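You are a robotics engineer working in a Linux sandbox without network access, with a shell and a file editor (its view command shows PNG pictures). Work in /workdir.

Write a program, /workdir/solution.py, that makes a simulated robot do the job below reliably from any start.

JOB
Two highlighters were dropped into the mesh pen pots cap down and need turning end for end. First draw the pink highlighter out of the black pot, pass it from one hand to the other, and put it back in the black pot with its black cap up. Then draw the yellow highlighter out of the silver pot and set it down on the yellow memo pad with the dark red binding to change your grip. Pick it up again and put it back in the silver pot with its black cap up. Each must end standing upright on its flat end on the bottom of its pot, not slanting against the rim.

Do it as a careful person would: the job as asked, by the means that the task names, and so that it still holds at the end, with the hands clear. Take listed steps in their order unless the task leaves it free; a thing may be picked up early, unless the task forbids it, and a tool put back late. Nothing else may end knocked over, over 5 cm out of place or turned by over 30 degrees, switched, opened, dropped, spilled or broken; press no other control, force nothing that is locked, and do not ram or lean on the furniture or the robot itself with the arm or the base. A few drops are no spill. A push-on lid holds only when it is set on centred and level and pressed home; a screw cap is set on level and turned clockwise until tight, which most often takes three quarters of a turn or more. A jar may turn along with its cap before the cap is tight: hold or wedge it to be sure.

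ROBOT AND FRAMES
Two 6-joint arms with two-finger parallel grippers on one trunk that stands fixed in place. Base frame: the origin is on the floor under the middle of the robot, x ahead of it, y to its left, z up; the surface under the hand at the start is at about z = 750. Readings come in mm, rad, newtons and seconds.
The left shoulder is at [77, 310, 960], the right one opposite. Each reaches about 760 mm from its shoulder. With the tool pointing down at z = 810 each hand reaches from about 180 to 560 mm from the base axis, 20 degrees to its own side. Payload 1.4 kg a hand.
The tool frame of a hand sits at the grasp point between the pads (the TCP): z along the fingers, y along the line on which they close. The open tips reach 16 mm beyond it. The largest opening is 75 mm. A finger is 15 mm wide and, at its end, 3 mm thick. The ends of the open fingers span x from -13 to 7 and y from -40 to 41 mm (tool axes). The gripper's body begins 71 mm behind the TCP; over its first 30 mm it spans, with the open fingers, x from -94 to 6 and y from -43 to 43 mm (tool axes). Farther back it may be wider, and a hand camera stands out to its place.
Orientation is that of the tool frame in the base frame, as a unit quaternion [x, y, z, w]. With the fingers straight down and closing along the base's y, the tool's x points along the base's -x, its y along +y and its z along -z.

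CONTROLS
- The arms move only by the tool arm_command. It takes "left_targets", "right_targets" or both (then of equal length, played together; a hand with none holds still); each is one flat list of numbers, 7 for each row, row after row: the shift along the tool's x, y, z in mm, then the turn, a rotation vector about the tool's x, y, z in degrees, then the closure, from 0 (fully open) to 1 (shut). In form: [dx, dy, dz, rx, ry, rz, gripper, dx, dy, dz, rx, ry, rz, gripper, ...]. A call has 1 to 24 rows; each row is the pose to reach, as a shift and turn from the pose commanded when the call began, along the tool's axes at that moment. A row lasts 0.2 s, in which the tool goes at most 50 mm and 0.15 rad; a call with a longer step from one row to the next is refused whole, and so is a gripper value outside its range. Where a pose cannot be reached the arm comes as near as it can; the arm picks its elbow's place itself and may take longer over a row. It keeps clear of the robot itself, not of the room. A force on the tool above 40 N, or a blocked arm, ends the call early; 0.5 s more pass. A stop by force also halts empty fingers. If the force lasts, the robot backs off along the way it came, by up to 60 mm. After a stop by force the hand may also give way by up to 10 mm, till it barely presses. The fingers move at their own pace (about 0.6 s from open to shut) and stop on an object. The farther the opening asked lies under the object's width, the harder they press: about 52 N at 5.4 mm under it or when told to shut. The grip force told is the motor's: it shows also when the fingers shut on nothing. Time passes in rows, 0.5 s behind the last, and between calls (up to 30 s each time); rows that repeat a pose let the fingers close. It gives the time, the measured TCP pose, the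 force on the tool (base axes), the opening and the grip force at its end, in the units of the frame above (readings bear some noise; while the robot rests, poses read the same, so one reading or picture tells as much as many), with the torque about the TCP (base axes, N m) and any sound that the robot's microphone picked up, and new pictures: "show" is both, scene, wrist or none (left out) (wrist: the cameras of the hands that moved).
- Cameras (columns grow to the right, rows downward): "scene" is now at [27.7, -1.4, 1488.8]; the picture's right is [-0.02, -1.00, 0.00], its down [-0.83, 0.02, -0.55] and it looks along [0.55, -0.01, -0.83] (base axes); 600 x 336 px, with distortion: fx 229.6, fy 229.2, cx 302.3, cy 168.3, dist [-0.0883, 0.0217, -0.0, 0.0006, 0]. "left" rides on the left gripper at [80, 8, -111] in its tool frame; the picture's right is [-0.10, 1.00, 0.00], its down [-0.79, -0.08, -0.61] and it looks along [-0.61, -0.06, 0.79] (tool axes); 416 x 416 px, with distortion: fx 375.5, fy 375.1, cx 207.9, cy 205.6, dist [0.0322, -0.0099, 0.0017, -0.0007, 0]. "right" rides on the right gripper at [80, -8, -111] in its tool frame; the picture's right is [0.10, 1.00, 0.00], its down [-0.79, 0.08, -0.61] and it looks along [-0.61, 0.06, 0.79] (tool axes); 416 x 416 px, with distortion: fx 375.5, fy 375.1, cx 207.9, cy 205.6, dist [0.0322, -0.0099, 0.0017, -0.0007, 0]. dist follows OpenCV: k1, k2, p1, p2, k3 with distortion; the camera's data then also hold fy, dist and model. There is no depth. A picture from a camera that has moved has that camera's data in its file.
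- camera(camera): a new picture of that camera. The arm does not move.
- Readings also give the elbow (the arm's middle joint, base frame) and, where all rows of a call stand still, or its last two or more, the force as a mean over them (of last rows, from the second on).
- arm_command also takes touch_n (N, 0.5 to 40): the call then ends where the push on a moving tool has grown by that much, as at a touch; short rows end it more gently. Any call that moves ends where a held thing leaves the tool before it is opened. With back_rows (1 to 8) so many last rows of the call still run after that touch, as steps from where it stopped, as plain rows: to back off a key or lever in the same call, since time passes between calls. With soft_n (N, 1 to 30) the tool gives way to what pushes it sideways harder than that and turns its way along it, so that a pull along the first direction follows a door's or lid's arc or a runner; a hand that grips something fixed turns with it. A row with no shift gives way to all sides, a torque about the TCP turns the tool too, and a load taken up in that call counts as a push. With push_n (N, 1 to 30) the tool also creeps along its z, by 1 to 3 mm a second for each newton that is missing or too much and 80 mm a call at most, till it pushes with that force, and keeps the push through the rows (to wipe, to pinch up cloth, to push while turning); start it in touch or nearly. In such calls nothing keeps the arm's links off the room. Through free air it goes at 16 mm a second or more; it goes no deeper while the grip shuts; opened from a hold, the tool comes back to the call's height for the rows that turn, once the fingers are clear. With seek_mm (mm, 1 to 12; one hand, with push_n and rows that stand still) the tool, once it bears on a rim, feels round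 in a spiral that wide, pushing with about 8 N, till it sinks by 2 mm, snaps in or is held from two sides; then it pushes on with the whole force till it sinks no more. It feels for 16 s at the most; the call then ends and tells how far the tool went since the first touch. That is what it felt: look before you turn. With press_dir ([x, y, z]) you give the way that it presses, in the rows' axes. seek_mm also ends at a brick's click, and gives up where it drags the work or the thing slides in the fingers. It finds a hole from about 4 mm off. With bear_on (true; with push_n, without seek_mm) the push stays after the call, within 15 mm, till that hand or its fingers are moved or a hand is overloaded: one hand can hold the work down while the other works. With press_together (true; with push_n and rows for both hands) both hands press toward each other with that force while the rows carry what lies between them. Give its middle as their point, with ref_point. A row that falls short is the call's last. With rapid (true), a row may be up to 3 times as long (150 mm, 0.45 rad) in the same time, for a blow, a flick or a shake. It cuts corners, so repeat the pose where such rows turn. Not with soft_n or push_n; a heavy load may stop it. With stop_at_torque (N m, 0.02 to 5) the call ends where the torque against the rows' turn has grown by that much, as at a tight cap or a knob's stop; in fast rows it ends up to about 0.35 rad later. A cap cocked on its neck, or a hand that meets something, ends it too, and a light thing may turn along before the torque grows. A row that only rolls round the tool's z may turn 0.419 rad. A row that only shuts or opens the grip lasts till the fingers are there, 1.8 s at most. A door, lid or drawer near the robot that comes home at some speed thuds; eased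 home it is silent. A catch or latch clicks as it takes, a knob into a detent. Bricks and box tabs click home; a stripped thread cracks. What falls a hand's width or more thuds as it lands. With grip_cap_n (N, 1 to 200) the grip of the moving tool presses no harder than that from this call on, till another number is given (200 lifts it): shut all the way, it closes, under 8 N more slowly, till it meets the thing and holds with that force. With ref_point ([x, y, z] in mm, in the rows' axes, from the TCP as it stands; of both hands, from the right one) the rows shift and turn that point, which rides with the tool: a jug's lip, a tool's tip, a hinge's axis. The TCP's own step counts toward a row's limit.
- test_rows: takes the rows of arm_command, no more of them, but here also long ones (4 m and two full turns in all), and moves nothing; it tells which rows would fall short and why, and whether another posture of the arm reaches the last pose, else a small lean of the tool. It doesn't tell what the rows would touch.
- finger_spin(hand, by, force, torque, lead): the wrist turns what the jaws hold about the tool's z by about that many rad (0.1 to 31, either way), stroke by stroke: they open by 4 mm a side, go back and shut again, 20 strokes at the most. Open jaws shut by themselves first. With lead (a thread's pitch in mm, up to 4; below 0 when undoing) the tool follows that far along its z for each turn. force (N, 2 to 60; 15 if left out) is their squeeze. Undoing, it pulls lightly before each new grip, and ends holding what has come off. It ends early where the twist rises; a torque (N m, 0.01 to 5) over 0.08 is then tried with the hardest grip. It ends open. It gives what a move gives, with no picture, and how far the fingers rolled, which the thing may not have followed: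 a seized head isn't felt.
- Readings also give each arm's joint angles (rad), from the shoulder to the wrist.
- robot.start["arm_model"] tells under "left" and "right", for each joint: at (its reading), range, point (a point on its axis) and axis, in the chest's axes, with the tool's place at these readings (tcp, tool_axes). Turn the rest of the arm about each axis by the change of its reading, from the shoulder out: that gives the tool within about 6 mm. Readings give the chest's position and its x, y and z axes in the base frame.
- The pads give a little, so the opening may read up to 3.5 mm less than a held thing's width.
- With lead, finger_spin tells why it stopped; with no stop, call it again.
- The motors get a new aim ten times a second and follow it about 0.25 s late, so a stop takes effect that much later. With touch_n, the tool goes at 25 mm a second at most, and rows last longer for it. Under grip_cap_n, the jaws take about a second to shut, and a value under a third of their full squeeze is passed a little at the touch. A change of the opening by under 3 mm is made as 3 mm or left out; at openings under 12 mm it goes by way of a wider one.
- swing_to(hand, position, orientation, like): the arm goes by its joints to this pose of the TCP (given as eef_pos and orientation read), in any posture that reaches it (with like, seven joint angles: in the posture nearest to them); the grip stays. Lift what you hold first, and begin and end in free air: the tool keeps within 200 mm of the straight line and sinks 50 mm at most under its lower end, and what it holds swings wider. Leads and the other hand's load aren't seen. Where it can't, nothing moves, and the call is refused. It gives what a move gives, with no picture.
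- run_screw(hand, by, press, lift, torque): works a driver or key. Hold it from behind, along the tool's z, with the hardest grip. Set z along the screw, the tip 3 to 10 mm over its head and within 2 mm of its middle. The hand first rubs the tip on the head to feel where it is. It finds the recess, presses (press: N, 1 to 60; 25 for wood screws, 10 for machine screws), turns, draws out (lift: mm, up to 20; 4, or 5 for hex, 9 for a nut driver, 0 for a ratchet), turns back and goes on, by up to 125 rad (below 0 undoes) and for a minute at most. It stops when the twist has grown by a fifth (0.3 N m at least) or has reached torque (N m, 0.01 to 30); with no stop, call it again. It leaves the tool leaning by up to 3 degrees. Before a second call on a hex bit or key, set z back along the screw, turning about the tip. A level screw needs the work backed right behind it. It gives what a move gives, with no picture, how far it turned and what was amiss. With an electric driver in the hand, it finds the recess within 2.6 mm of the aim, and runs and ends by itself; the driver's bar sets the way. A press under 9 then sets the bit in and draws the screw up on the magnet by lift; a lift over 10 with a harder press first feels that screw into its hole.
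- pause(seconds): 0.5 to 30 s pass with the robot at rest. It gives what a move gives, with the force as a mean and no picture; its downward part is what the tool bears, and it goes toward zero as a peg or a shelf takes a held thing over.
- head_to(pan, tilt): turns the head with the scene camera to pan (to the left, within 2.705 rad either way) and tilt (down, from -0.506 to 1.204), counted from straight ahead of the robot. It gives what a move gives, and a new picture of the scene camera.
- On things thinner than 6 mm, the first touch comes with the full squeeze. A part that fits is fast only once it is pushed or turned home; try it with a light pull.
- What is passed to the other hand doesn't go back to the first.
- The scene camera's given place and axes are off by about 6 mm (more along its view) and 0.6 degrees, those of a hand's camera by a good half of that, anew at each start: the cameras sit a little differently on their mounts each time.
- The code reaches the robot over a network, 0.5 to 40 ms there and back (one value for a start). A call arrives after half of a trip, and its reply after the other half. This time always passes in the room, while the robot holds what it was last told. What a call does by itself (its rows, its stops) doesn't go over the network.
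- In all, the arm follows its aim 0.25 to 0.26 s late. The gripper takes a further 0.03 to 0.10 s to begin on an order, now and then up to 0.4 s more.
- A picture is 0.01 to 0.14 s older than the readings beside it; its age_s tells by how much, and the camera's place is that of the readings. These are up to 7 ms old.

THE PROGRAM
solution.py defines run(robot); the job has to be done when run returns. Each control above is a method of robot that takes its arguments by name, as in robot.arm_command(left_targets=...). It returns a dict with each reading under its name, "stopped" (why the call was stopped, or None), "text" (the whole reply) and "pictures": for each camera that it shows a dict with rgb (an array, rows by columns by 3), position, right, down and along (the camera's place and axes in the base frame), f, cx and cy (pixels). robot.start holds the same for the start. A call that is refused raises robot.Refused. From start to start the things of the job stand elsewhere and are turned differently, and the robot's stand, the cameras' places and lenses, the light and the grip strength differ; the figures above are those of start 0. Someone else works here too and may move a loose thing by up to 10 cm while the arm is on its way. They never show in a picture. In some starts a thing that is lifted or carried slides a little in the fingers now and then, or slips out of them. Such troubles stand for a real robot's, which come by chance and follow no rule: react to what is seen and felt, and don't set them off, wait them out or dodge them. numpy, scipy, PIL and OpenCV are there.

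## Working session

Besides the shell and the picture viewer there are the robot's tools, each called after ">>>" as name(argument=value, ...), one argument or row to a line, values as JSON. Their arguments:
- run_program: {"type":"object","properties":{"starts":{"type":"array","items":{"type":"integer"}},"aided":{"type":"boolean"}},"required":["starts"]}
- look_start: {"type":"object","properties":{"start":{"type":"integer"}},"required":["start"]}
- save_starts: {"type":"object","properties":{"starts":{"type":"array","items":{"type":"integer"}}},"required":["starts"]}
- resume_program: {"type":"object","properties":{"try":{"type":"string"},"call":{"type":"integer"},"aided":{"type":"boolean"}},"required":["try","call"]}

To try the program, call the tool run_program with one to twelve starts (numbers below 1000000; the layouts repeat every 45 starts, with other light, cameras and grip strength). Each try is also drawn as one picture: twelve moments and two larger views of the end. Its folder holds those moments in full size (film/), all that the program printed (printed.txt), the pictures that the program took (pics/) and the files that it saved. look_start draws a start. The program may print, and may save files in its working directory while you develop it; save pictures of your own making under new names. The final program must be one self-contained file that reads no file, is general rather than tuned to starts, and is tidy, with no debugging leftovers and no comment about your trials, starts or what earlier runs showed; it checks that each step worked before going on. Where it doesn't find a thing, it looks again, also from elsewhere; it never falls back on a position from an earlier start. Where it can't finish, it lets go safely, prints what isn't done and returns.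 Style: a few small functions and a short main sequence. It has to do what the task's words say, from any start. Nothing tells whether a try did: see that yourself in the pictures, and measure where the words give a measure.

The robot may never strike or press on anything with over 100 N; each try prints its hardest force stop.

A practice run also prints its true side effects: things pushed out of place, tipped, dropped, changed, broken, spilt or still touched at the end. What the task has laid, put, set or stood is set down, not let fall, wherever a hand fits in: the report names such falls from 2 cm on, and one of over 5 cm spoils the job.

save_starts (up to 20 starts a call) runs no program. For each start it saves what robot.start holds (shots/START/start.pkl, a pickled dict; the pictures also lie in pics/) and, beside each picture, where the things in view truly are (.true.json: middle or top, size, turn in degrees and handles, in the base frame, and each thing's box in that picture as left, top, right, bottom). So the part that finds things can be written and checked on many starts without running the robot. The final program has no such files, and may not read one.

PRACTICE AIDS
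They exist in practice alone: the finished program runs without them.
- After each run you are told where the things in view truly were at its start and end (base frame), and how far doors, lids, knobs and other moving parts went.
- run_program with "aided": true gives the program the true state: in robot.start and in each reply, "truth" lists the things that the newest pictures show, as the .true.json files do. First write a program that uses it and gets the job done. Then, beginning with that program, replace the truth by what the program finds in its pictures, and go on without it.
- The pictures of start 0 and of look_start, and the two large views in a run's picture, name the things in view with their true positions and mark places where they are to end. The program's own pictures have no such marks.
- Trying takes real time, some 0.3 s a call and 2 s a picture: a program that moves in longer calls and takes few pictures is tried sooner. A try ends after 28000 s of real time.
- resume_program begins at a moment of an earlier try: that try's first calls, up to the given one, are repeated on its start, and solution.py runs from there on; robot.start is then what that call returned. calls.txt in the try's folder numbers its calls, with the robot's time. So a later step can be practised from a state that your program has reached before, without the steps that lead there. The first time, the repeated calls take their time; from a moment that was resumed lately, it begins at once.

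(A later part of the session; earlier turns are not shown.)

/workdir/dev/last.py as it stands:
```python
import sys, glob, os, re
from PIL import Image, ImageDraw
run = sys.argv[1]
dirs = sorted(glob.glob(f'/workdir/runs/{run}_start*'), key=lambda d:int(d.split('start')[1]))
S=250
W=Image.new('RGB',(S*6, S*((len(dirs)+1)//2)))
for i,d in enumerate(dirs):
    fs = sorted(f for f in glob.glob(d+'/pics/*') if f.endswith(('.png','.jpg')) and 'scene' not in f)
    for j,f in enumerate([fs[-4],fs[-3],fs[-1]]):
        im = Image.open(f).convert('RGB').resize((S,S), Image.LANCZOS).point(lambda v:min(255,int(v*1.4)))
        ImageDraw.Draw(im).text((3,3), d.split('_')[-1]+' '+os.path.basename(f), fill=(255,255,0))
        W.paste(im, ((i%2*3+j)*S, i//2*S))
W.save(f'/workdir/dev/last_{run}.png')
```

View /workdir/dev/last_035.png

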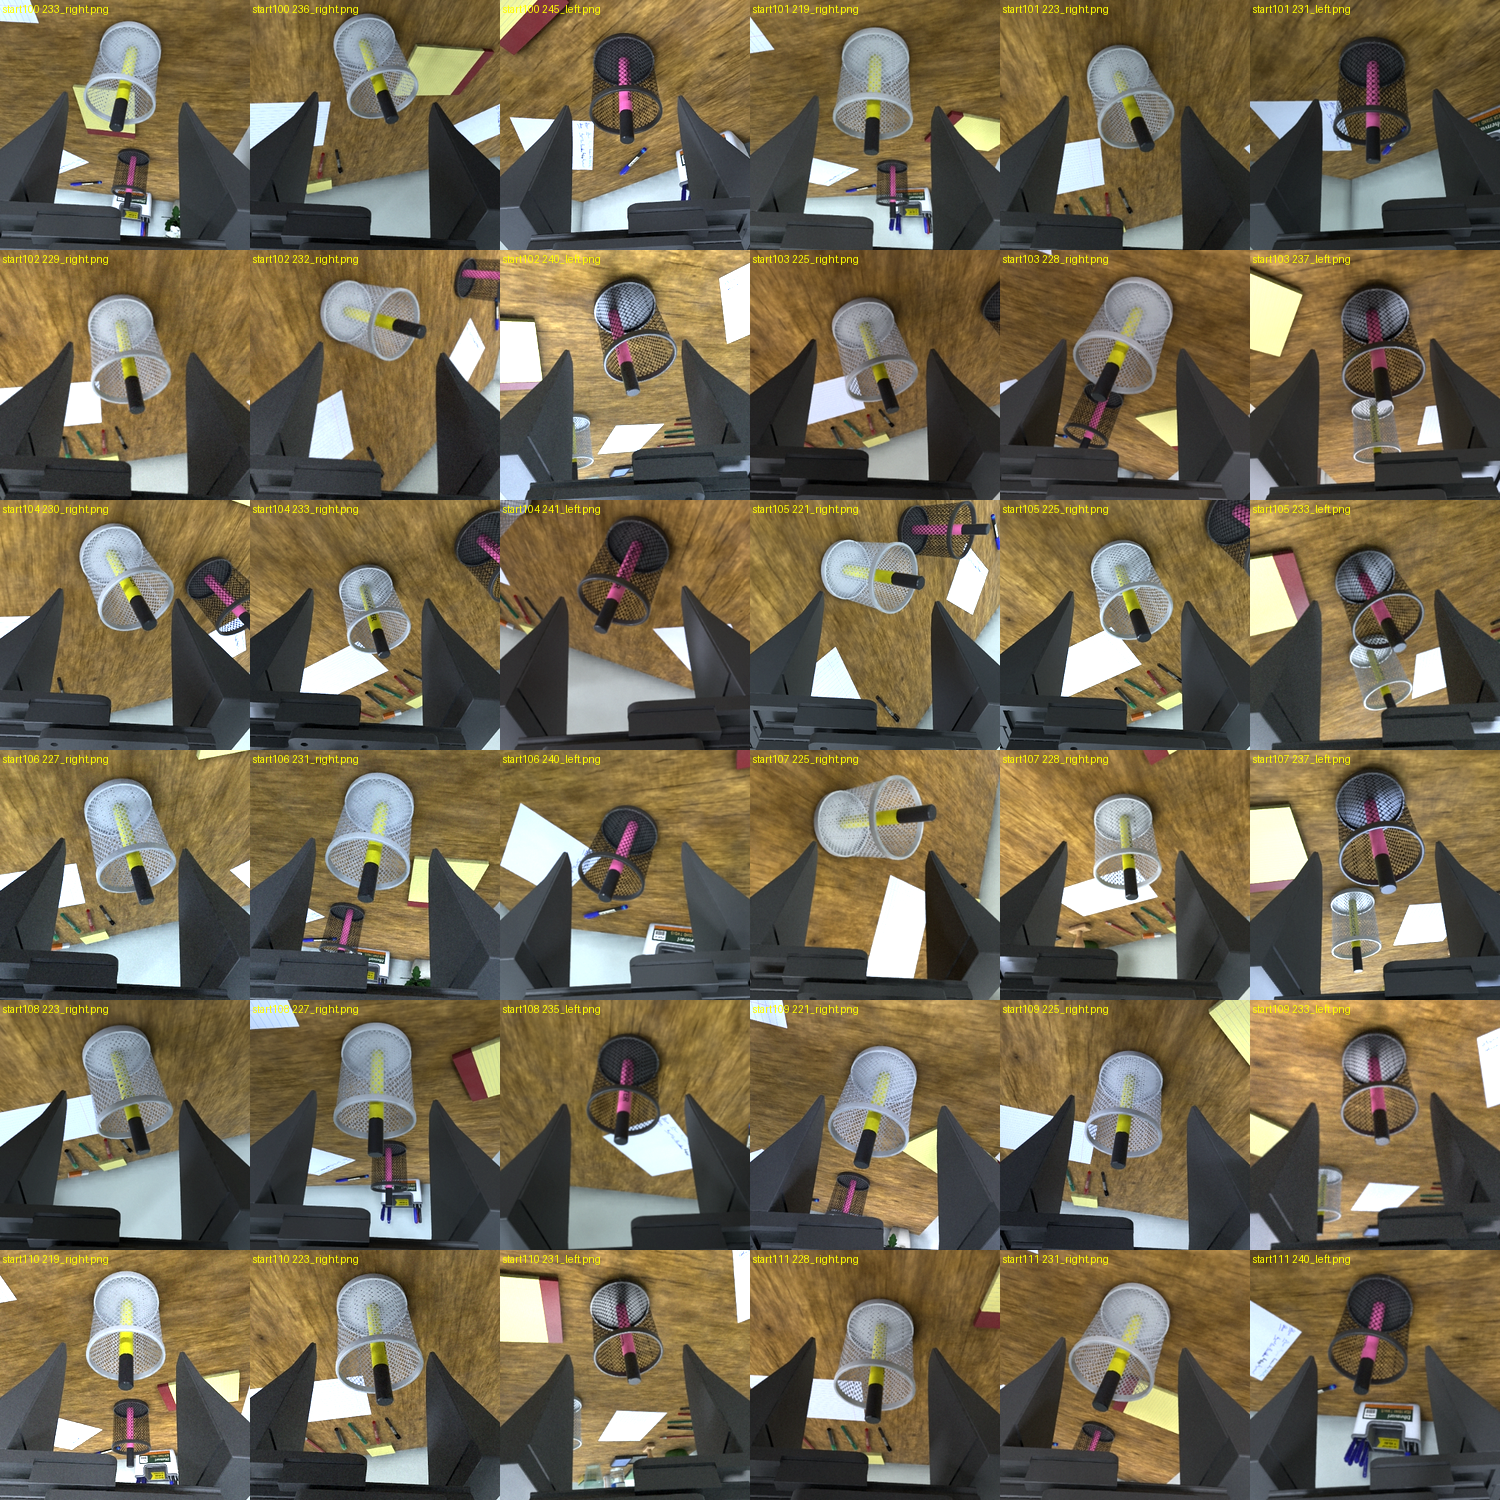

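>>> run_program(
  starts=[112,113,114,115,116,117,120,124,129,131,138],
)

```text
start 112: the program ran to its end; ended at 285 s after 204 calls; force stops 0; side effects: none; picture: runs/036_start112/film.png
truly, at the start (base frame, mm): highlighter middle [518.0, 254.0, 816.0], turned -17.0 degrees; pen pot top [516.0, 245.0, 754.0], turned -17.0 degrees; highlighter middle [393.0, -70.0, 815.0], turned -103.0 degrees; memo pad middle [350.0, 100.0, 754.0], turned 104.0 degrees; pen pot spare top [385.0, -67.0, 754.0], turned 66.0 degrees; pen pot middle [385.0, -67.0, 799.0], turned 66.0 degrees; highlighter cap middle [370.0, -60.0, 773.0], turned -103.0 degrees; pen pot middle [516.0, 245.0, 799.0], turned -17.0 degrees; highlighter cap middle [512.0, 230.0, 773.0], turned -17.0 degrees; artificial flower bunch middle [307.0, 511.0, 852.0], turned 4.0 degrees; blue-capped marker middle [456.0, 496.0, 814.0], turned 90.0 degrees; flower pot middle [323.0, 528.0, 781.0], turned 4.0 degrees
truly, at the end (base frame, mm): highlighter middle [518.0, 243.0, 815.0], turned 79.0 degrees; pen pot top [516.0, 245.0, 754.0], turned -17.0 degrees; highlighter middle [384.0, -67.0, 815.0], turned -7.0 degrees; memo pad middle [350.0, 100.0, 754.0], turned 104.0 degrees; pen pot spare top [385.0, -67.0, 754.0], turned 66.0 degrees; artificial flower bunch middle [307.0, 511.0, 852.0], turned 4.0 degrees; marker cap middle [442.0, 515.0, 862.0], turned 83.0 degrees; marker cap middle [453.0, 557.0, 861.0], turned 180.0 degrees; ballpoint cap middle [541.0, 459.0, 865.0], turned 90.0 degrees; flower pot middle [323.0, 528.0, 781.0], turned 4.0 degrees; highlighter cap middle [518.0, 243.0, 864.0], turned 79.0 degrees; ballpoint cap middle [541.0, 495.0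, 862.0], turned 89.0 degrees; ballpoint cap middle [561.0, 459.0, 865.0], turned 22.0 degrees; red-capped marker middle [454.0, 538.0, 814.0], turned 180.0 degrees; ballpoint cap middle [564.0, 495.0, 862.0], turned 8.0 degrees; pen stand middle [500.0, 509.0, 791.0], turned 0.0 degrees
Both highlighters stand cap up in their pots.

start 113: the program ran to its end; ended at 273 s after 199 calls; force stops 0; side effects: none; picture: runs/036_start113/film.png
truly, at the start (base frame, mm): highlighter middle [490.0, 64.0, 816.0], turned 104.0 degrees; pen pot top [499.0, 66.0, 754.0], turned 105.0 degrees; highlighter middle [446.0, -105.0, 815.0], turned 129.0 degrees; memo pad middle [339.0, 77.0, 754.0], turned -47.0 degrees; pen pot middle [453.0, -101.0, 799.0], turned -62.0 degrees; highlighter cap middle [468.0, -93.0, 773.0], turned 129.0 degrees; pen pot middle [499.0, 66.0, 799.0], turned 105.0 degrees; highlighter cap middle [514.0, 71.0, 773.0], turned 104.0 degrees; artificial flower bunch middle [307.0, 511.0, 852.0], turned 4.0 degrees; marker cap middle [442.0, 515.0, 862.0], turned 83.0 degrees; marker cap middle [456.0, 515.0, 862.0], turned 90.0 degrees; blue-capped marker middle [456.0, 496.0, 814.0], turned 90.0 degrees; flower pot middle [323.0, 528.0, 781.0], turned 4.0 degrees; ruled sheet middle [635.0, -280.0, 750.0], its own corners [[569.0, -170.0, 750.0], [554.0, -380.0, 750.0], [701.0, -390.0, 750.0], [716.0, -180.0, 750.0]], 100% lying open
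truly, at the end (base frame, mm): highlighter middle [497.0, 66.0, 815.0], turned 74.0 degrees; pen pot top [498.0, 66.0, 754.0], turned 104.0 degrees; highlighter middle [450.0, -103.0, 815.0], turned 75.0 degrees; memo pad middle [339.0, 77.0, 754.0], turned -47.0 degrees; pen pot spare top [453.0, -101.0, 754.0], turned -62.0 degrees; artificial flower bunch middle [307.0, 511.0, 852.0], turned 4.0 degrees; marker cap middle [442.0, 515.0, 862.0], turned 83.0 degrees; marker cap middle [453.0, 557.0, 861.0], turned 180.0 degrees; ballpoint cap middle [541.0, 459.0, 865.0], turned 90.0 degrees; flower pot middle [323.0, 528.0, 781.0], turned 4.0 degrees; ballpoint cap middle [541.0, 495.0, 862.0], turned 89.0 degrees; red-capped marker middle [454.0, 538.0, 814.0], turned 180.0 degrees; pen stand middle [500.0, 509.0, 791.0], turned 0.0 degrees; highlighter cap middle [450.0, -103.0, 864.0], turned 75.0 degrees; pen pot middle [453.0, -101.0, 799.0], turned -62.0 degrees; highlighter cap middle [497.0, 66.0, 864.0], turned 74.0 degrees
Both highlighters stand cap up in their pots.

start 114: the program ran to its end; ended at 285 s after 209 calls; force stops 0; side effects: none; picture: runs/036_start114/film.png
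truly, at the start (base frame, mm): highlighter middle [530.0, 117.0, 816.0], turned 31.0 degrees; highlighter middle [450.0, -138.0, 815.0], turned -169.0 degrees; memo pad middle [366.0, 106.0, 754.0], turned 1.0 degrees; pen pot spare top [450.0, -130.0, 754.0], turned 0.0 degrees; artificial flower bunch middle [307.0, 511.0, 852.0], turned 4.0 degrees; marker cap middle [442.0, 515.0, 862.0], turned 83.0 degrees; flower pot middle [323.0, 528.0, 781.0], turned 4.0 degrees; marker cap middle [456.0, 515.0, 862.0], turned 90.0 degrees; pen pot middle [450.0, -130.0, 799.0], turned 0.0 degrees; marker cap middle [453.0, 557.0, 861.0], turned 180.0 degrees; black-capped marker middle [443.0, 496.0, 814.0], turned 83.0 degrees; highlighter cap middle [450.0, -113.0, 773.0], turned -169.0 degrees; blue-capped marker middle [456.0, 496.0, 814.0], turned 90.0 degrees; red-capped marker middle [454.0, 538.0, 814.0], turned 180.0 degrees; ballpoint cap middle [541.0, 459.0, 865.0], turned 90.0 degrees; ballpoint cap middle [541.0, 495.0, 862.0], turned 89.0 degrees
truly, at the end (base frame, mm): highlighter middle [536.0, 105.0, 815.0], turned 134.0 degrees; highlighter middle [451.0, -130.0, 815.0], turned 21.0 degrees; memo pad middle [366.0, 106.0, 754.0], turned 1.0 degrees; artificial flower bunch middle [307.0, 511.0, 852.0], turned 4.0 degrees; marker cap middle [442.0, 515.0, 862.0], turned 83.0 degrees; marker cap middle [456.0, 515.0, 862.0], turned 90.0 degrees; marker cap middle [453.0, 557.0, 861.0], turned 180.0 degrees; ballpoint cap middle [541.0, 459.0, 865.0], turned 90.0 degrees; blue-capped marker middle [456.0, 496.0, 814.0], turned 90.0 degrees; flower pot middle [323.0, 528.0, 781.0], turned 4.0 degrees; ballpoint cap middle [541.0, 495.0, 862.0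], turned 89.0 degrees; ballpoint cap middle [561.0, 459.0, 865.0], turned 22.0 degrees; red-capped marker middle [454.0, 538.0, 814.0], turned 180.0 degrees; ballpoint cap middle [564.0, 495.0, 862.0], turned 8.0 degrees; highlighter cap middle [451.0, -130.0, 864.0], turned 21.0 degrees; pen stand middle [500.0, 509.0, 791.0], turned 0.0 degrees
Both highlighters stand cap up in their pots.

start 115: the program ran to its end; ended at 274 s after 207 calls; force stops 0; side effects: none; picture: runs/036_start115/film.png
truly, at the start (base frame, mm): highlighter middle [428.0, 221.0, 816.0], turned 1.0 degrees; pen pot top [428.0, 212.0, 754.0], turned 1.0 degrees; highlighter middle [370.0, -92.0, 815.0], turned -168.0 degrees; memo pad middle [338.0, 71.0, 754.0], turned -97.0 degrees; pen pot spare top [370.0, -84.0, 754.0], turned 1.0 degrees; pen pot middle [370.0, -84.0, 799.0], turned 1.0 degrees; pen pot middle [428.0, 212.0, 799.0], turned 1.0 degrees; highlighter cap middle [369.0, -67.0, 773.0], turned -168.0 degrees; highlighter cap middle [429.0, 196.0, 773.0], turned 1.0 degrees; ballpoint cap middle [491.0, 509.0, 865.0], turned 90.0 degrees; ballpoint cap middle [511.0, 509.0, 865.0], turned 22.0 degrees; marker cap middle [392.0, 565.0, 862.0], turned 83.0 degrees; artificial flower bunch middle [257.0, 561.0, 852.0], turned 4.0 degrees; marker cap middle [406.0, 565.0, 862.0], turned 90.0 degrees; black-capped marker middle [393.0, 546.0, 814.0], turned 83.0 degrees; blue-capped marker middle [406.0, 546.0, 814.0], turned 90.0 degrees
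truly, at the end (base frame, mm): highlighter middle [427.0, 212.0, 815.0], turned 99.0 degrees; pen pot top [428.0, 212.0, 754.0], turned 1.0 degrees; highlighter middle [372.0, -84.0, 815.0], turned -5.0 degrees; memo pad middle [338.0, 71.0, 754.0], turned -97.0 degrees; highlighter cap middle [427.0, 212.0, 864.0], turned 99.0 degrees; marker cap middle [392.0, 565.0, 862.0], turned 83.0 degrees; artificial flower bunch middle [257.0, 561.0, 852.0], turned 4.0 degrees; marker cap middle [406.0, 565.0, 862.0], turned 90.0 degrees; ballpoint cap middle [491.0, 545.0, 862.0], turned 89.0 degrees; black-capped marker middle [393.0, 546.0, 814.0], turned 83.0 degrees; blue-capped marker middle [406.0, 546.0, 814.0], turned 90.0 degrees; marker cap middle [403.0, 607.0, 861.0], turned 180.0 degrees; pen pot middle [428.0, 212.0, 799.0], turned 1.0 degrees; red-capped marker middle [404.0, 588.0, 814.0], turned 180.0 degrees; flower pot middle [273.0, 578.0, 781.0], turned 4.0 degrees; pen stand middle [450.0, 559.0, 791.0], turned 0.0 degrees
Both highlighters stand cap up in their pots.

start 116: the program ran to its end; ended at 287 s after 212 calls; force stops 0; side effects: none; picture: runs/036_start116/film.png
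truly, at the start (base frame, mm): highlighter middle [502.0, 150.0, 816.0], turned 12.0 degrees; pen pot top [504.0, 141.0, 754.0], turned 12.0 degrees; highlighter middle [453.0, -77.0, 815.0], turned 88.0 degrees; memo pad middle [273.0, -124.0, 754.0], turned 81.0 degrees; pen pot spare top [461.0, -79.0, 754.0], turned -102.0 degrees; pen pot middle [461.0, -79.0, 799.0], turned -102.0 degrees; pen pot middle [504.0, 141.0, 799.0], turned 12.0 degrees; highlighter cap middle [477.0, -82.0, 773.0], turned 88.0 degrees; highlighter cap middle [508.0, 126.0, 773.0], turned 12.0 degrees; artificial flower bunch middle [257.0, 461.0, 852.0], turned 4.0 degrees; ballpoint cap middle [491.0, 409.0, 865.0], turned 90.0 degrees; marker cap middle [392.0, 465.0, 862.0], turned 83.0 degrees; marker cap middle [406.0, 465.0, 862.0], turned 90.0 degrees; blue-capped marker middle [406.0, 446.0, 814.0], turned 90.0 degrees; ballpoint cap middle [491.0, 445.0, 862.0], turned 89.0 degrees; ballpoint cap middle [514.0, 445.0, 862.0], turned 8.0 degrees
truly, at the end (base frame, mm): highlighter middle [504.0, 143.0, 815.0], turned 145.0 degrees; pen pot top [504.0, 141.0, 754.0], turned 13.0 degrees; highlighter middle [462.0, -81.0, 815.0], turned -166.0 degrees; memo pad middle [273.0, -124.0, 754.0], turned 81.0 degrees; pen pot spare top [461.0, -79.0, 754.0], turned -106.0 degrees; marker cap middle [392.0, 465.0, 862.0], turned 83.0 degrees; artificial flower bunch middle [257.0, 461.0, 852.0], turned 4.0 degrees; marker cap middle [406.0, 465.0, 862.0], turned 90.0 degrees; marker cap middle [403.0, 507.0, 861.0], turned 180.0 degrees; ballpoint cap middle [491.0, 409.0, 865.0], turned 90.0 degrees; ballpoint cap middle [491.0, 445.0, 862.0], turned 89.0 degrees; blue-capped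 marker middle [406.0, 446.0, 814.0], turned 90.0 degrees; red-capped marker middle [404.0, 488.0, 814.0], turned 180.0 degrees; flower pot middle [273.0, 478.0, 781.0], turned 4.0 degrees; pen stand middle [450.0, 459.0, 791.0], turned 0.0 degrees; highlighter cap middle [504.0, 143.0, 864.0], turned 145.0 degrees
Both highlighters stand cap up in their pots.

start 117: the program ran to its end; ended at 294 s after 226 calls; force stops 0; side effects: none; picture: runs/036_start117/film.png
truly, at the start (base frame, mm): highlighter middle [482.0, 198.0, 816.0], turned 77.0 degrees; pen pot top [491.0, 196.0, 754.0], turned 78.0 degrees; highlighter middle [450.0, -138.0, 815.0], turned -169.0 degrees; memo pad middle [340.0, 66.0, 754.0], turned 108.0 degrees; pen pot spare top [450.0, -130.0, 754.0], turned 0.0 degrees; artificial flower bunch middle [307.0, 511.0, 852.0], turned 4.0 degrees; flower pot middle [323.0, 528.0, 781.0], turned 4.0 degrees; marker cap middle [442.0, 515.0, 862.0], turned 83.0 degrees; marker cap middle [456.0, 515.0, 862.0], turned 90.0 degrees; marker cap middle [453.0, 557.0, 861.0], turned 180.0 degrees; black-capped marker middle [443.0, 496.0, 814.0], turned 83.0 degrees; pen pot middle [450.0, -130.0, 799.0], turned 0.0 degrees; blue-capped marker middle [456.0, 496.0, 814.0], turned 90.0 degrees; red-capped marker middle [454.0, 538.0, 814.0], turned 180.0 degrees; highlighter cap middle [450.0, -113.0, 773.0], turned -169.0 degrees; ballpoint cap middle [541.0, 459.0, 865.0], turned 90.0 degrees
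truly, at the end (base frame, mm): highlighter middle [490.0, 195.0, 815.0], turned 82.0 degrees; highlighter middle [444.0, -130.0, 815.0], turned -4.0 degrees; memo pad middle [340.0, 66.0, 754.0], turned 108.0 degrees; pen pot spare top [450.0, -130.0, 754.0], turned 0.0 degrees; artificial flower bunch middle [307.0, 511.0, 852.0], turned 4.0 degrees; marker cap middle [442.0, 515.0, 862.0], turned 83.0 degrees; marker cap middle [453.0, 557.0, 861.0], turned 180.0 degrees; black-capped marker middle [443.0, 496.0, 814.0], turned 83.0 degrees; ballpoint cap middle [541.0, 459.0, 865.0], turned 90.0 degrees; blue-capped marker middle [456.0, 496.0, 814.0], turned 90.0 degrees; flower pot middle [323.0, 528.0, 781.0], turned 4.0 degrees; highlighter cap middle [490.0, 195.0, 864.0], turned 82.0 degrees; ballpoint cap middle [541.0, 495.0, 862.0], turned 89.0 degrees; ballpoint cap middle [561.0, 459.0, 865.0], turned 22.0 degrees; red-capped marker middle [454.0, 538.0, 814.0], turned 180.0 degrees; ballpoint cap middle [564.0, 495.0, 862.0], turned 8.0 degrees
Setback: left arm: the pen slipped out
Both highlighters stand cap up in their pots.

start 120: the program ran to its end; ended at 287 s after 214 calls; force stops 0; side effects: none; picture: runs/036_start120/film.png
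truly, at the start (base frame, mm): highlighter middle [531.0, 136.0, 816.0], turned 66.0 degrees; pen pot top [539.0, 133.0, 754.0], turned 67.0 degrees; highlighter middle [500.0, -88.0, 815.0], turned -169.0 degrees; memo pad middle [368.0, 64.0, 754.0], turned 51.0 degrees; pen pot spare top [500.0, -80.0, 754.0], turned 0.0 degrees; pen pot middle [500.0, -80.0, 799.0], turned 0.0 degrees; pen pot middle [539.0, 133.0, 799.0], turned 67.0 degrees; highlighter cap middle [500.0, -63.0, 773.0], turned -169.0 degrees; highlighter cap middle [554.0, 127.0, 773.0], turned 66.0 degrees; artificial flower bunch middle [357.0, 561.0, 852.0], turned 4.0 degrees
truly, at the end (base frame, mm): highlighter middle [541.0, 130.0, 815.0], turned 81.0 degrees; highlighter middle [500.0, -79.0, 815.0], turned 27.0 degrees; memo pad middle [368.0, 64.0, 754.0], turned 51.0 degrees; pen pot spare top [500.0, -80.0, 754.0], turned 0.0 degrees; artificial flower bunch middle [357.0, 561.0, 852.0], turned 4.0 degrees; marker cap middle [506.0, 565.0, 862.0], turned 90.0 degrees; flower pot middle [373.0, 578.0, 781.0], turned 4.0 degrees; highlighter cap middle [541.0, 130.0, 864.0], turned 81.0 degrees; pen stand middle [550.0, 559.0, 791.0], turned 0.0 degrees; highlighter cap middle [500.0, -79.0, 864.0], turned 27.0 degrees; pen pot middle [538.0, 133.0, 799.0], turned 67.0 degrees; pen pot middle [500.0, -80.0, 799.0], turned 0.0 degrees
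Both highlighters stand cap up in their pots.

start 124: the program ran to its end; ended at 316 s after 236 calls; force stops 0; side effects: none; picture: runs/036_start124/film.png
truly, at the start (base frame, mm): highlighter middle [550.0, 256.0, 816.0], turned 135.0 degrees; highlighter middle [500.0, -88.0, 815.0], turned -169.0 degrees; memo pad middle [563.0, 55.0, 754.0], turned 78.0 degrees; artificial flower bunch middle [357.0, 561.0, 852.0], turned 4.0 degrees; flower pot middle [373.0, 578.0, 781.0], turned 4.0 degrees; marker cap middle [492.0, 565.0, 862.0], turned 83.0 degrees; pen pot middle [500.0, -80.0, 799.0], turned 0.0 degrees; marker cap middle [506.0, 565.0, 862.0], turned 90.0 degrees; highlighter cap middle [500.0, -63.0, 773.0], turned -169.0 degrees; marker cap middle [503.0, 607.0, 861.0], turned 180.0 degrees; black-capped marker middle [493.0, 546.0, 814.0], turned 83.0 degrees; blue-capped marker middle [506.0, 546.0, 814.0], turned 90.0 degrees; red-capped marker middle [504.0, 588.0, 814.0], turned 180.0 degrees; ballpoint cap middle [591.0, 509.0, 865.0], turned 90.0 degrees; ballpoint cap middle [591.0, 545.0, 862.0], turned 89.0 degrees; pen stand middle [550.0, 559.0, 791.0], turned 0.0 degrees
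truly, at the end (base frame, mm): highlighter middle [541.0, 252.0, 815.0], turned 142.0 degrees; highlighter middle [500.0, -80.0, 815.0], turned 72.0 degrees; memo pad middle [562.0, 57.0, 754.0], turned 77.0 degrees; pen pot spare top [500.0, -80.0, 754.0], turned 0.0 degrees; artificial flower bunch middle [357.0, 561.0, 852.0], turned 4.0 degrees; highlighter cap middle [541.0, 252.0, 864.0], turned 142.0 degrees; marker cap middle [492.0, 565.0, 862.0], turned 83.0 degrees; marker cap middle [506.0, 565.0, 862.0], turned 90.0 degrees; flower pot middle [373.0, 578.0, 781.0], turned 4.0 degrees; ballpoint cap middle [591.0, 509.0, 865.0], turned 90.0 degrees; ballpoint cap middle [611.0, 509.0, 865.0], turned 22.0 degrees; pen pot middle [556.0, 263.0, 799.0], turned 135.0 degrees; red-capped marker middle [504.0, 588.0, 814.0], turned 180.0 degrees; ballpoint pen middle [591.0, 527.0, 816.0], turned 90.0 degrees; pen stand middle [550.0, 559.0, 791.0], turned 0.0 degrees; highlighter cap middle [500.0, -80.0, 864.0], turned 72.0 degrees
Both highlighters stand cap up in their pots.

start 129: the program ran to its end; ended at 309 s after 237 calls; force stops 0; side effects: none; picture: runs/036_start129/film.png
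truly, at the start (base frame, mm): highlighter middle [521.0, 265.0, 816.0], turned 0.0 degrees; highlighter middle [500.0, -88.0, 815.0], turned -169.0 degrees; memo pad middle [554.0, 30.0, 754.0], turned 88.0 degrees; pen pot spare top [500.0, -80.0, 754.0], turned 0.0 degrees; artificial flower bunch middle [357.0, 561.0, 852.0], turned 4.0 degrees; flower pot middle [373.0, 578.0, 781.0], turned 4.0 degrees; marker cap middle [492.0, 565.0, 862.0], turned 83.0 degrees; marker cap middle [506.0, 565.0, 862.0], turned 90.0 degrees; pen pot middle [500.0, -80.0, 799.0], turned 0.0 degrees; marker cap middle [503.0, 607.0, 861.0], turned 180.0 degrees; black-capped marker middle [493.0, 546.0, 814.0], turned 83.0 degrees; highlighter cap middle [500.0, -63.0, 773.0], turned -169.0 degrees; blue-capped marker middle [506.0, 546.0, 814.0], turned 90.0 degrees; red-capped marker middle [504.0, 588.0, 814.0], turned 180.0 degrees; ballpoint cap middle [591.0, 509.0, 865.0], turned 90.0 degrees; ballpoint cap middle [591.0, 545.0, 862.0], turned 89.0 degrees
truly, at the end (base frame, mm): highlighter middle [516.0, 248.0, 815.0], turned -165.0 degrees; pen pot top [519.0, 255.0, 754.0], turned 2.0 degrees; highlighter middle [498.0, -80.0, 815.0], turned -15.0 degrees; memo pad middle [554.0, 30.0, 754.0], turned 88.0 degrees; pen pot spare top [500.0, -80.0, 754.0], turned 0.0 degrees; artificial flower bunch middle [357.0, 561.0, 852.0], turned 4.0 degrees; highlighter cap middle [516.0, 248.0, 864.0], turned -165.0 degrees; marker cap middle [492.0, 565.0, 862.0], turned 83.0 degrees; marker cap middle [506.0, 565.0, 862.0], turned 90.0 degrees; flower pot middle [373.0, 578.0, 781.0], turned 4.0 degrees; pen pot middle [519.0, 255.0, 799.0], turned 2.0 degrees; ballpoint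 cap middle [591.0, 509.0, 865.0], turned 90.0 degrees; ballpoint cap middle [611.0, 509.0, 865.0], turned 22.0 degrees; red-capped marker middle [504.0, 588.0, 814.0], turned 180.0 degrees; highlighter cap middle [498.0, -80.0, 864.0], turned -15.0 degrees; pen stand middle [550.0, 559.0, 791.0], turned 0.0 degrees
Both highlighters stand cap up in their pots.

start 131: the program ran to its end; ended at 278 s after 211 calls; force stops 0; side effects: none; picture: runs/036_start131/film.png
truly, at the start (base frame, mm): highlighter middle [508.0, 306.0, 816.0], turned 9.0 degrees; highlighter middle [478.0, -87.0, 815.0], turned -172.0 degrees; memo pad middle [392.0, 87.0, 754.0], turned 159.0 degrees; pen pot spare top [479.0, -79.0, 754.0], turned -3.0 degrees; artificial flower bunch middle [357.0, 561.0, 852.0], turned 4.0 degrees; flower pot middle [373.0, 578.0, 781.0], turned 4.0 degrees; pen pot middle [479.0, -79.0, 799.0], turned -3.0 degrees; marker cap middle [492.0, 565.0, 862.0], turned 83.0 degrees; highlighter cap middle [480.0, -62.0, 773.0], turned -172.0 degrees; marker cap middle [506.0, 565.0, 862.0], turned 90.0 degrees; marker cap middle [503.0, 607.0, 861.0], turned 180.0 degrees; black-capped marker middle [493.0, 546.0, 814.0], turned 83.0 degrees; blue-capped marker middle [506.0, 546.0, 814.0], turned 90.0 degrees; red-capped marker middle [504.0, 588.0, 814.0], turned 180.0 degrees; ballpoint cap middle [591.0, 509.0, 865.0], turned 90.0 degrees; ballpoint cap middle [591.0, 545.0, 862.0], turned 89.0 degrees
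truly, at the end (base frame, mm): highlighter middle [503.0, 282.0, 815.0], turned 64.0 degrees; pen pot top [510.0, 297.0, 754.0], turned 9.0 degrees; highlighter middle [477.0, -78.0, 815.0], turned 7.0 degrees; memo pad middle [392.0, 87.0, 754.0], turned 159.0 degrees; pen pot spare top [479.0, -79.0, 754.0], turned -3.0 degrees; artificial flower bunch middle [357.0, 561.0, 852.0], turned 4.0 degrees; highlighter cap middle [503.0, 282.0, 864.0], turned 64.0 degrees; marker cap middle [492.0, 565.0, 862.0], turned 83.0 degrees; marker cap middle [506.0, 565.0, 862.0], turned 90.0 degrees; flower pot middle [373.0, 578.0, 781.0], turned 4.0 degrees; pen pot middle [510.0, 297.0, 799.0], turned 9.0 degrees; black-capped marker middle [493.0, 546.0, 814.0], turned 83.0 degrees; marker cap middle [503.0, 607.0, 861.0], turned 180.0 degrees; blue-capped marker middle [506.0, 546.0, 814.0], turned 90.0 degrees; ballpoint cap middle [591.0, 509.0, 865.0], turned 90.0 degrees; red-capped marker middle [504.0, 588.0, 814.0], turned 180.0 degrees
Both highlighters stand cap up in their pots.

start 138: the program ran to its end; ended at 299 s after 220 calls; force stops 0; side effects: none; picture: runs/036_start138/film.png
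truly, at the start (base frame, mm): highlighter middle [611.0, 228.0, 816.0], turned -12.0 degrees; highlighter middle [552.0, -6.0, 815.0], turned -74.0 degrees; memo pad middle [397.0, 25.0, 754.0], turned 139.0 degrees; pen pot spare top [544.0, -7.0, 754.0], turned 95.0 degrees; highlighter cap middle [527.0, -9.0, 773.0], turned -74.0 degrees; pen pot middle [544.0, -7.0, 799.0], turned 95.0 degrees; pen pot middle [609.0, 219.0, 799.0], turned -12.0 degrees; artificial flower bunch middle [357.0, 561.0, 852.0], turned 4.0 degrees; highlighter cap middle [606.0, 204.0, 773.0], turned -12.0 degrees; marker cap middle [492.0, 565.0, 862.0], turned 83.0 degrees; marker cap middle [506.0, 565.0, 862.0], turned 90.0 degrees; ballpoint cap middle [591.0, 509.0, 865.0], turned 90.0 degrees; flower pot middle [373.0, 578.0, 781.0], turned 4.0 degrees; blue-capped marker middle [506.0, 546.0, 814.0], turned 90.0 degrees; ballpoint cap middle [591.0, 545.0, 862.0], turned 89.0 degrees; marker cap middle [503.0, 607.0, 861.0], turned 180.0 degrees
truly, at the end (base frame, mm): highlighter middle [597.0, 207.0, 815.0], turned -146.0 degrees; pen pot top [608.0, 219.0, 754.0], turned -11.0 degrees; highlighter middle [544.0, -5.0, 815.0], turned 47.0 degrees; memo pad middle [397.0, 25.0, 754.0], turned 140.0 degrees; pen pot spare top [544.0, -7.0, 754.0], turned 95.0 degrees; artificial flower bunch middle [357.0, 561.0, 852.0], turned 4.0 degrees; flower pot middle [373.0, 578.0, 781.0], turned 4.0 degrees; ballpoint cap middle [591.0, 509.0, 865.0], turned 90.0 degrees; ballpoint cap middle [611.0, 509.0, 865.0], turned 22.0 degrees; ballpoint cap middle [591.0, 545.0, 862.0], turned 89.0 degrees; highlighter cap middle [597.0, 207.0, 864.0], turned -146.0 degrees; ballpoint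 cap middle [614.0, 545.0, 862.0], turned 8.0 degrees; pen stand middle [550.0, 559.0, 791.0], turned 0.0 degrees; ballpoint pen middle [591.0, 527.0, 816.0], turned 90.0 degrees; ballpoint pen middle [607.0, 527.0, 816.0], turned 22.0 degrees; ballpoint pen middle [591.0, 567.0, 814.0], turned 89.0 degrees
Both highlighters stand cap up in their pots.
```

```bash
cd /workdir/dev; python last.py 036; python -c "
from PIL import Image
i=Image.open('last_036.png');i.resize((1200,1200),Image.LANCZOS).save('z.png')"; cd ..; md5sum solution.py dev/final_v2.py
```

```text
aa5dd18a4104ff48ecd341d7b25ef1a3  solution.py
aa5dd18a4104ff48ecd341d7b25ef1a3  dev/final_v2.py
```

View /workdir/dev/z.png

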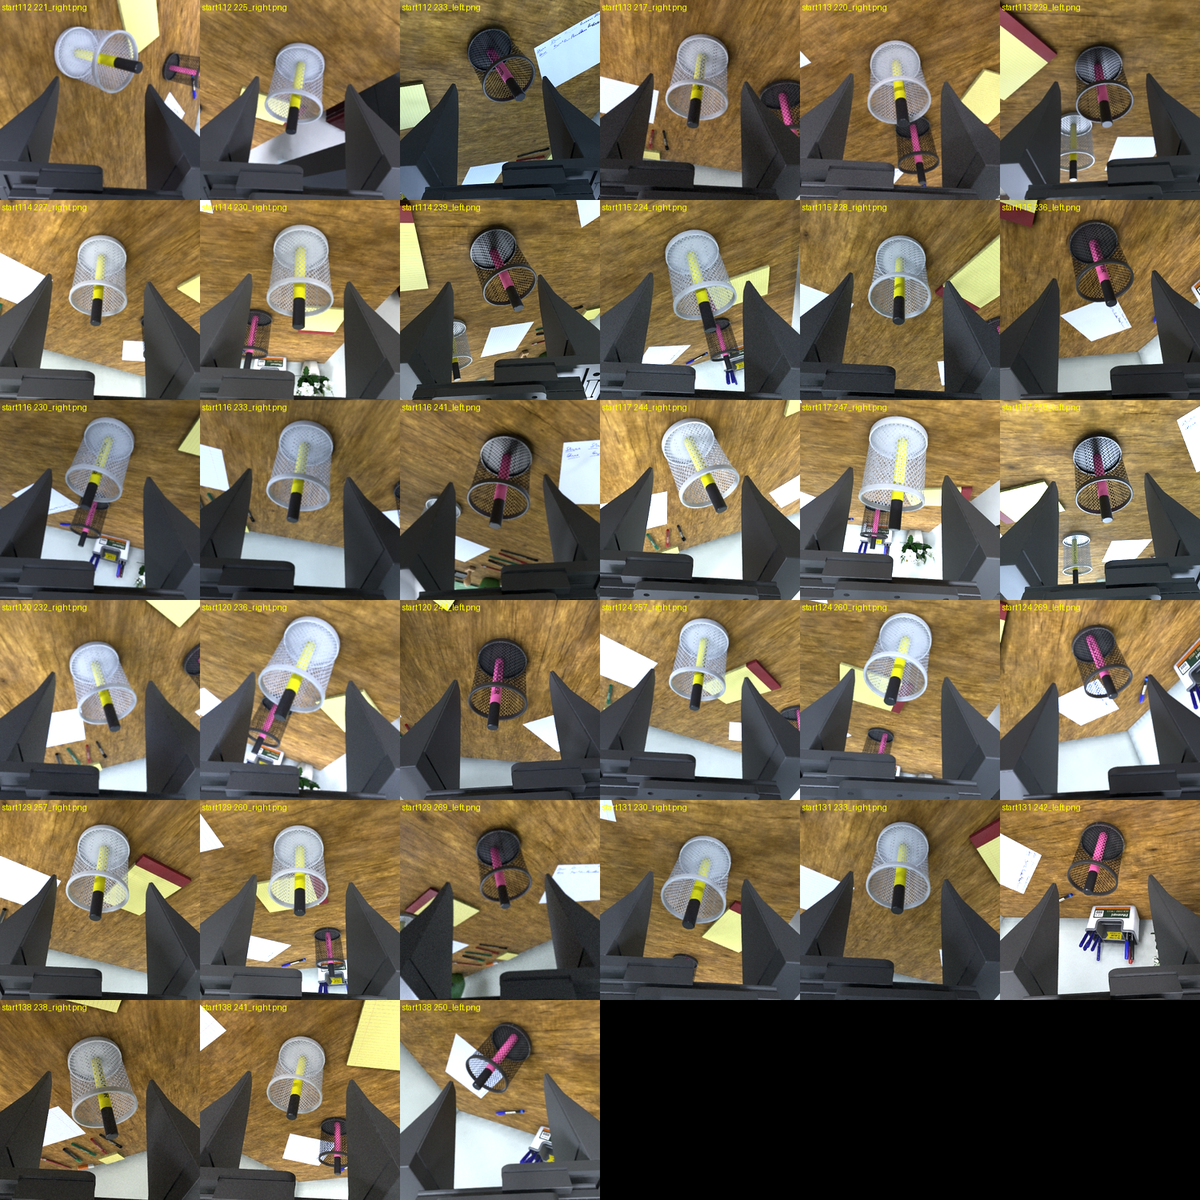

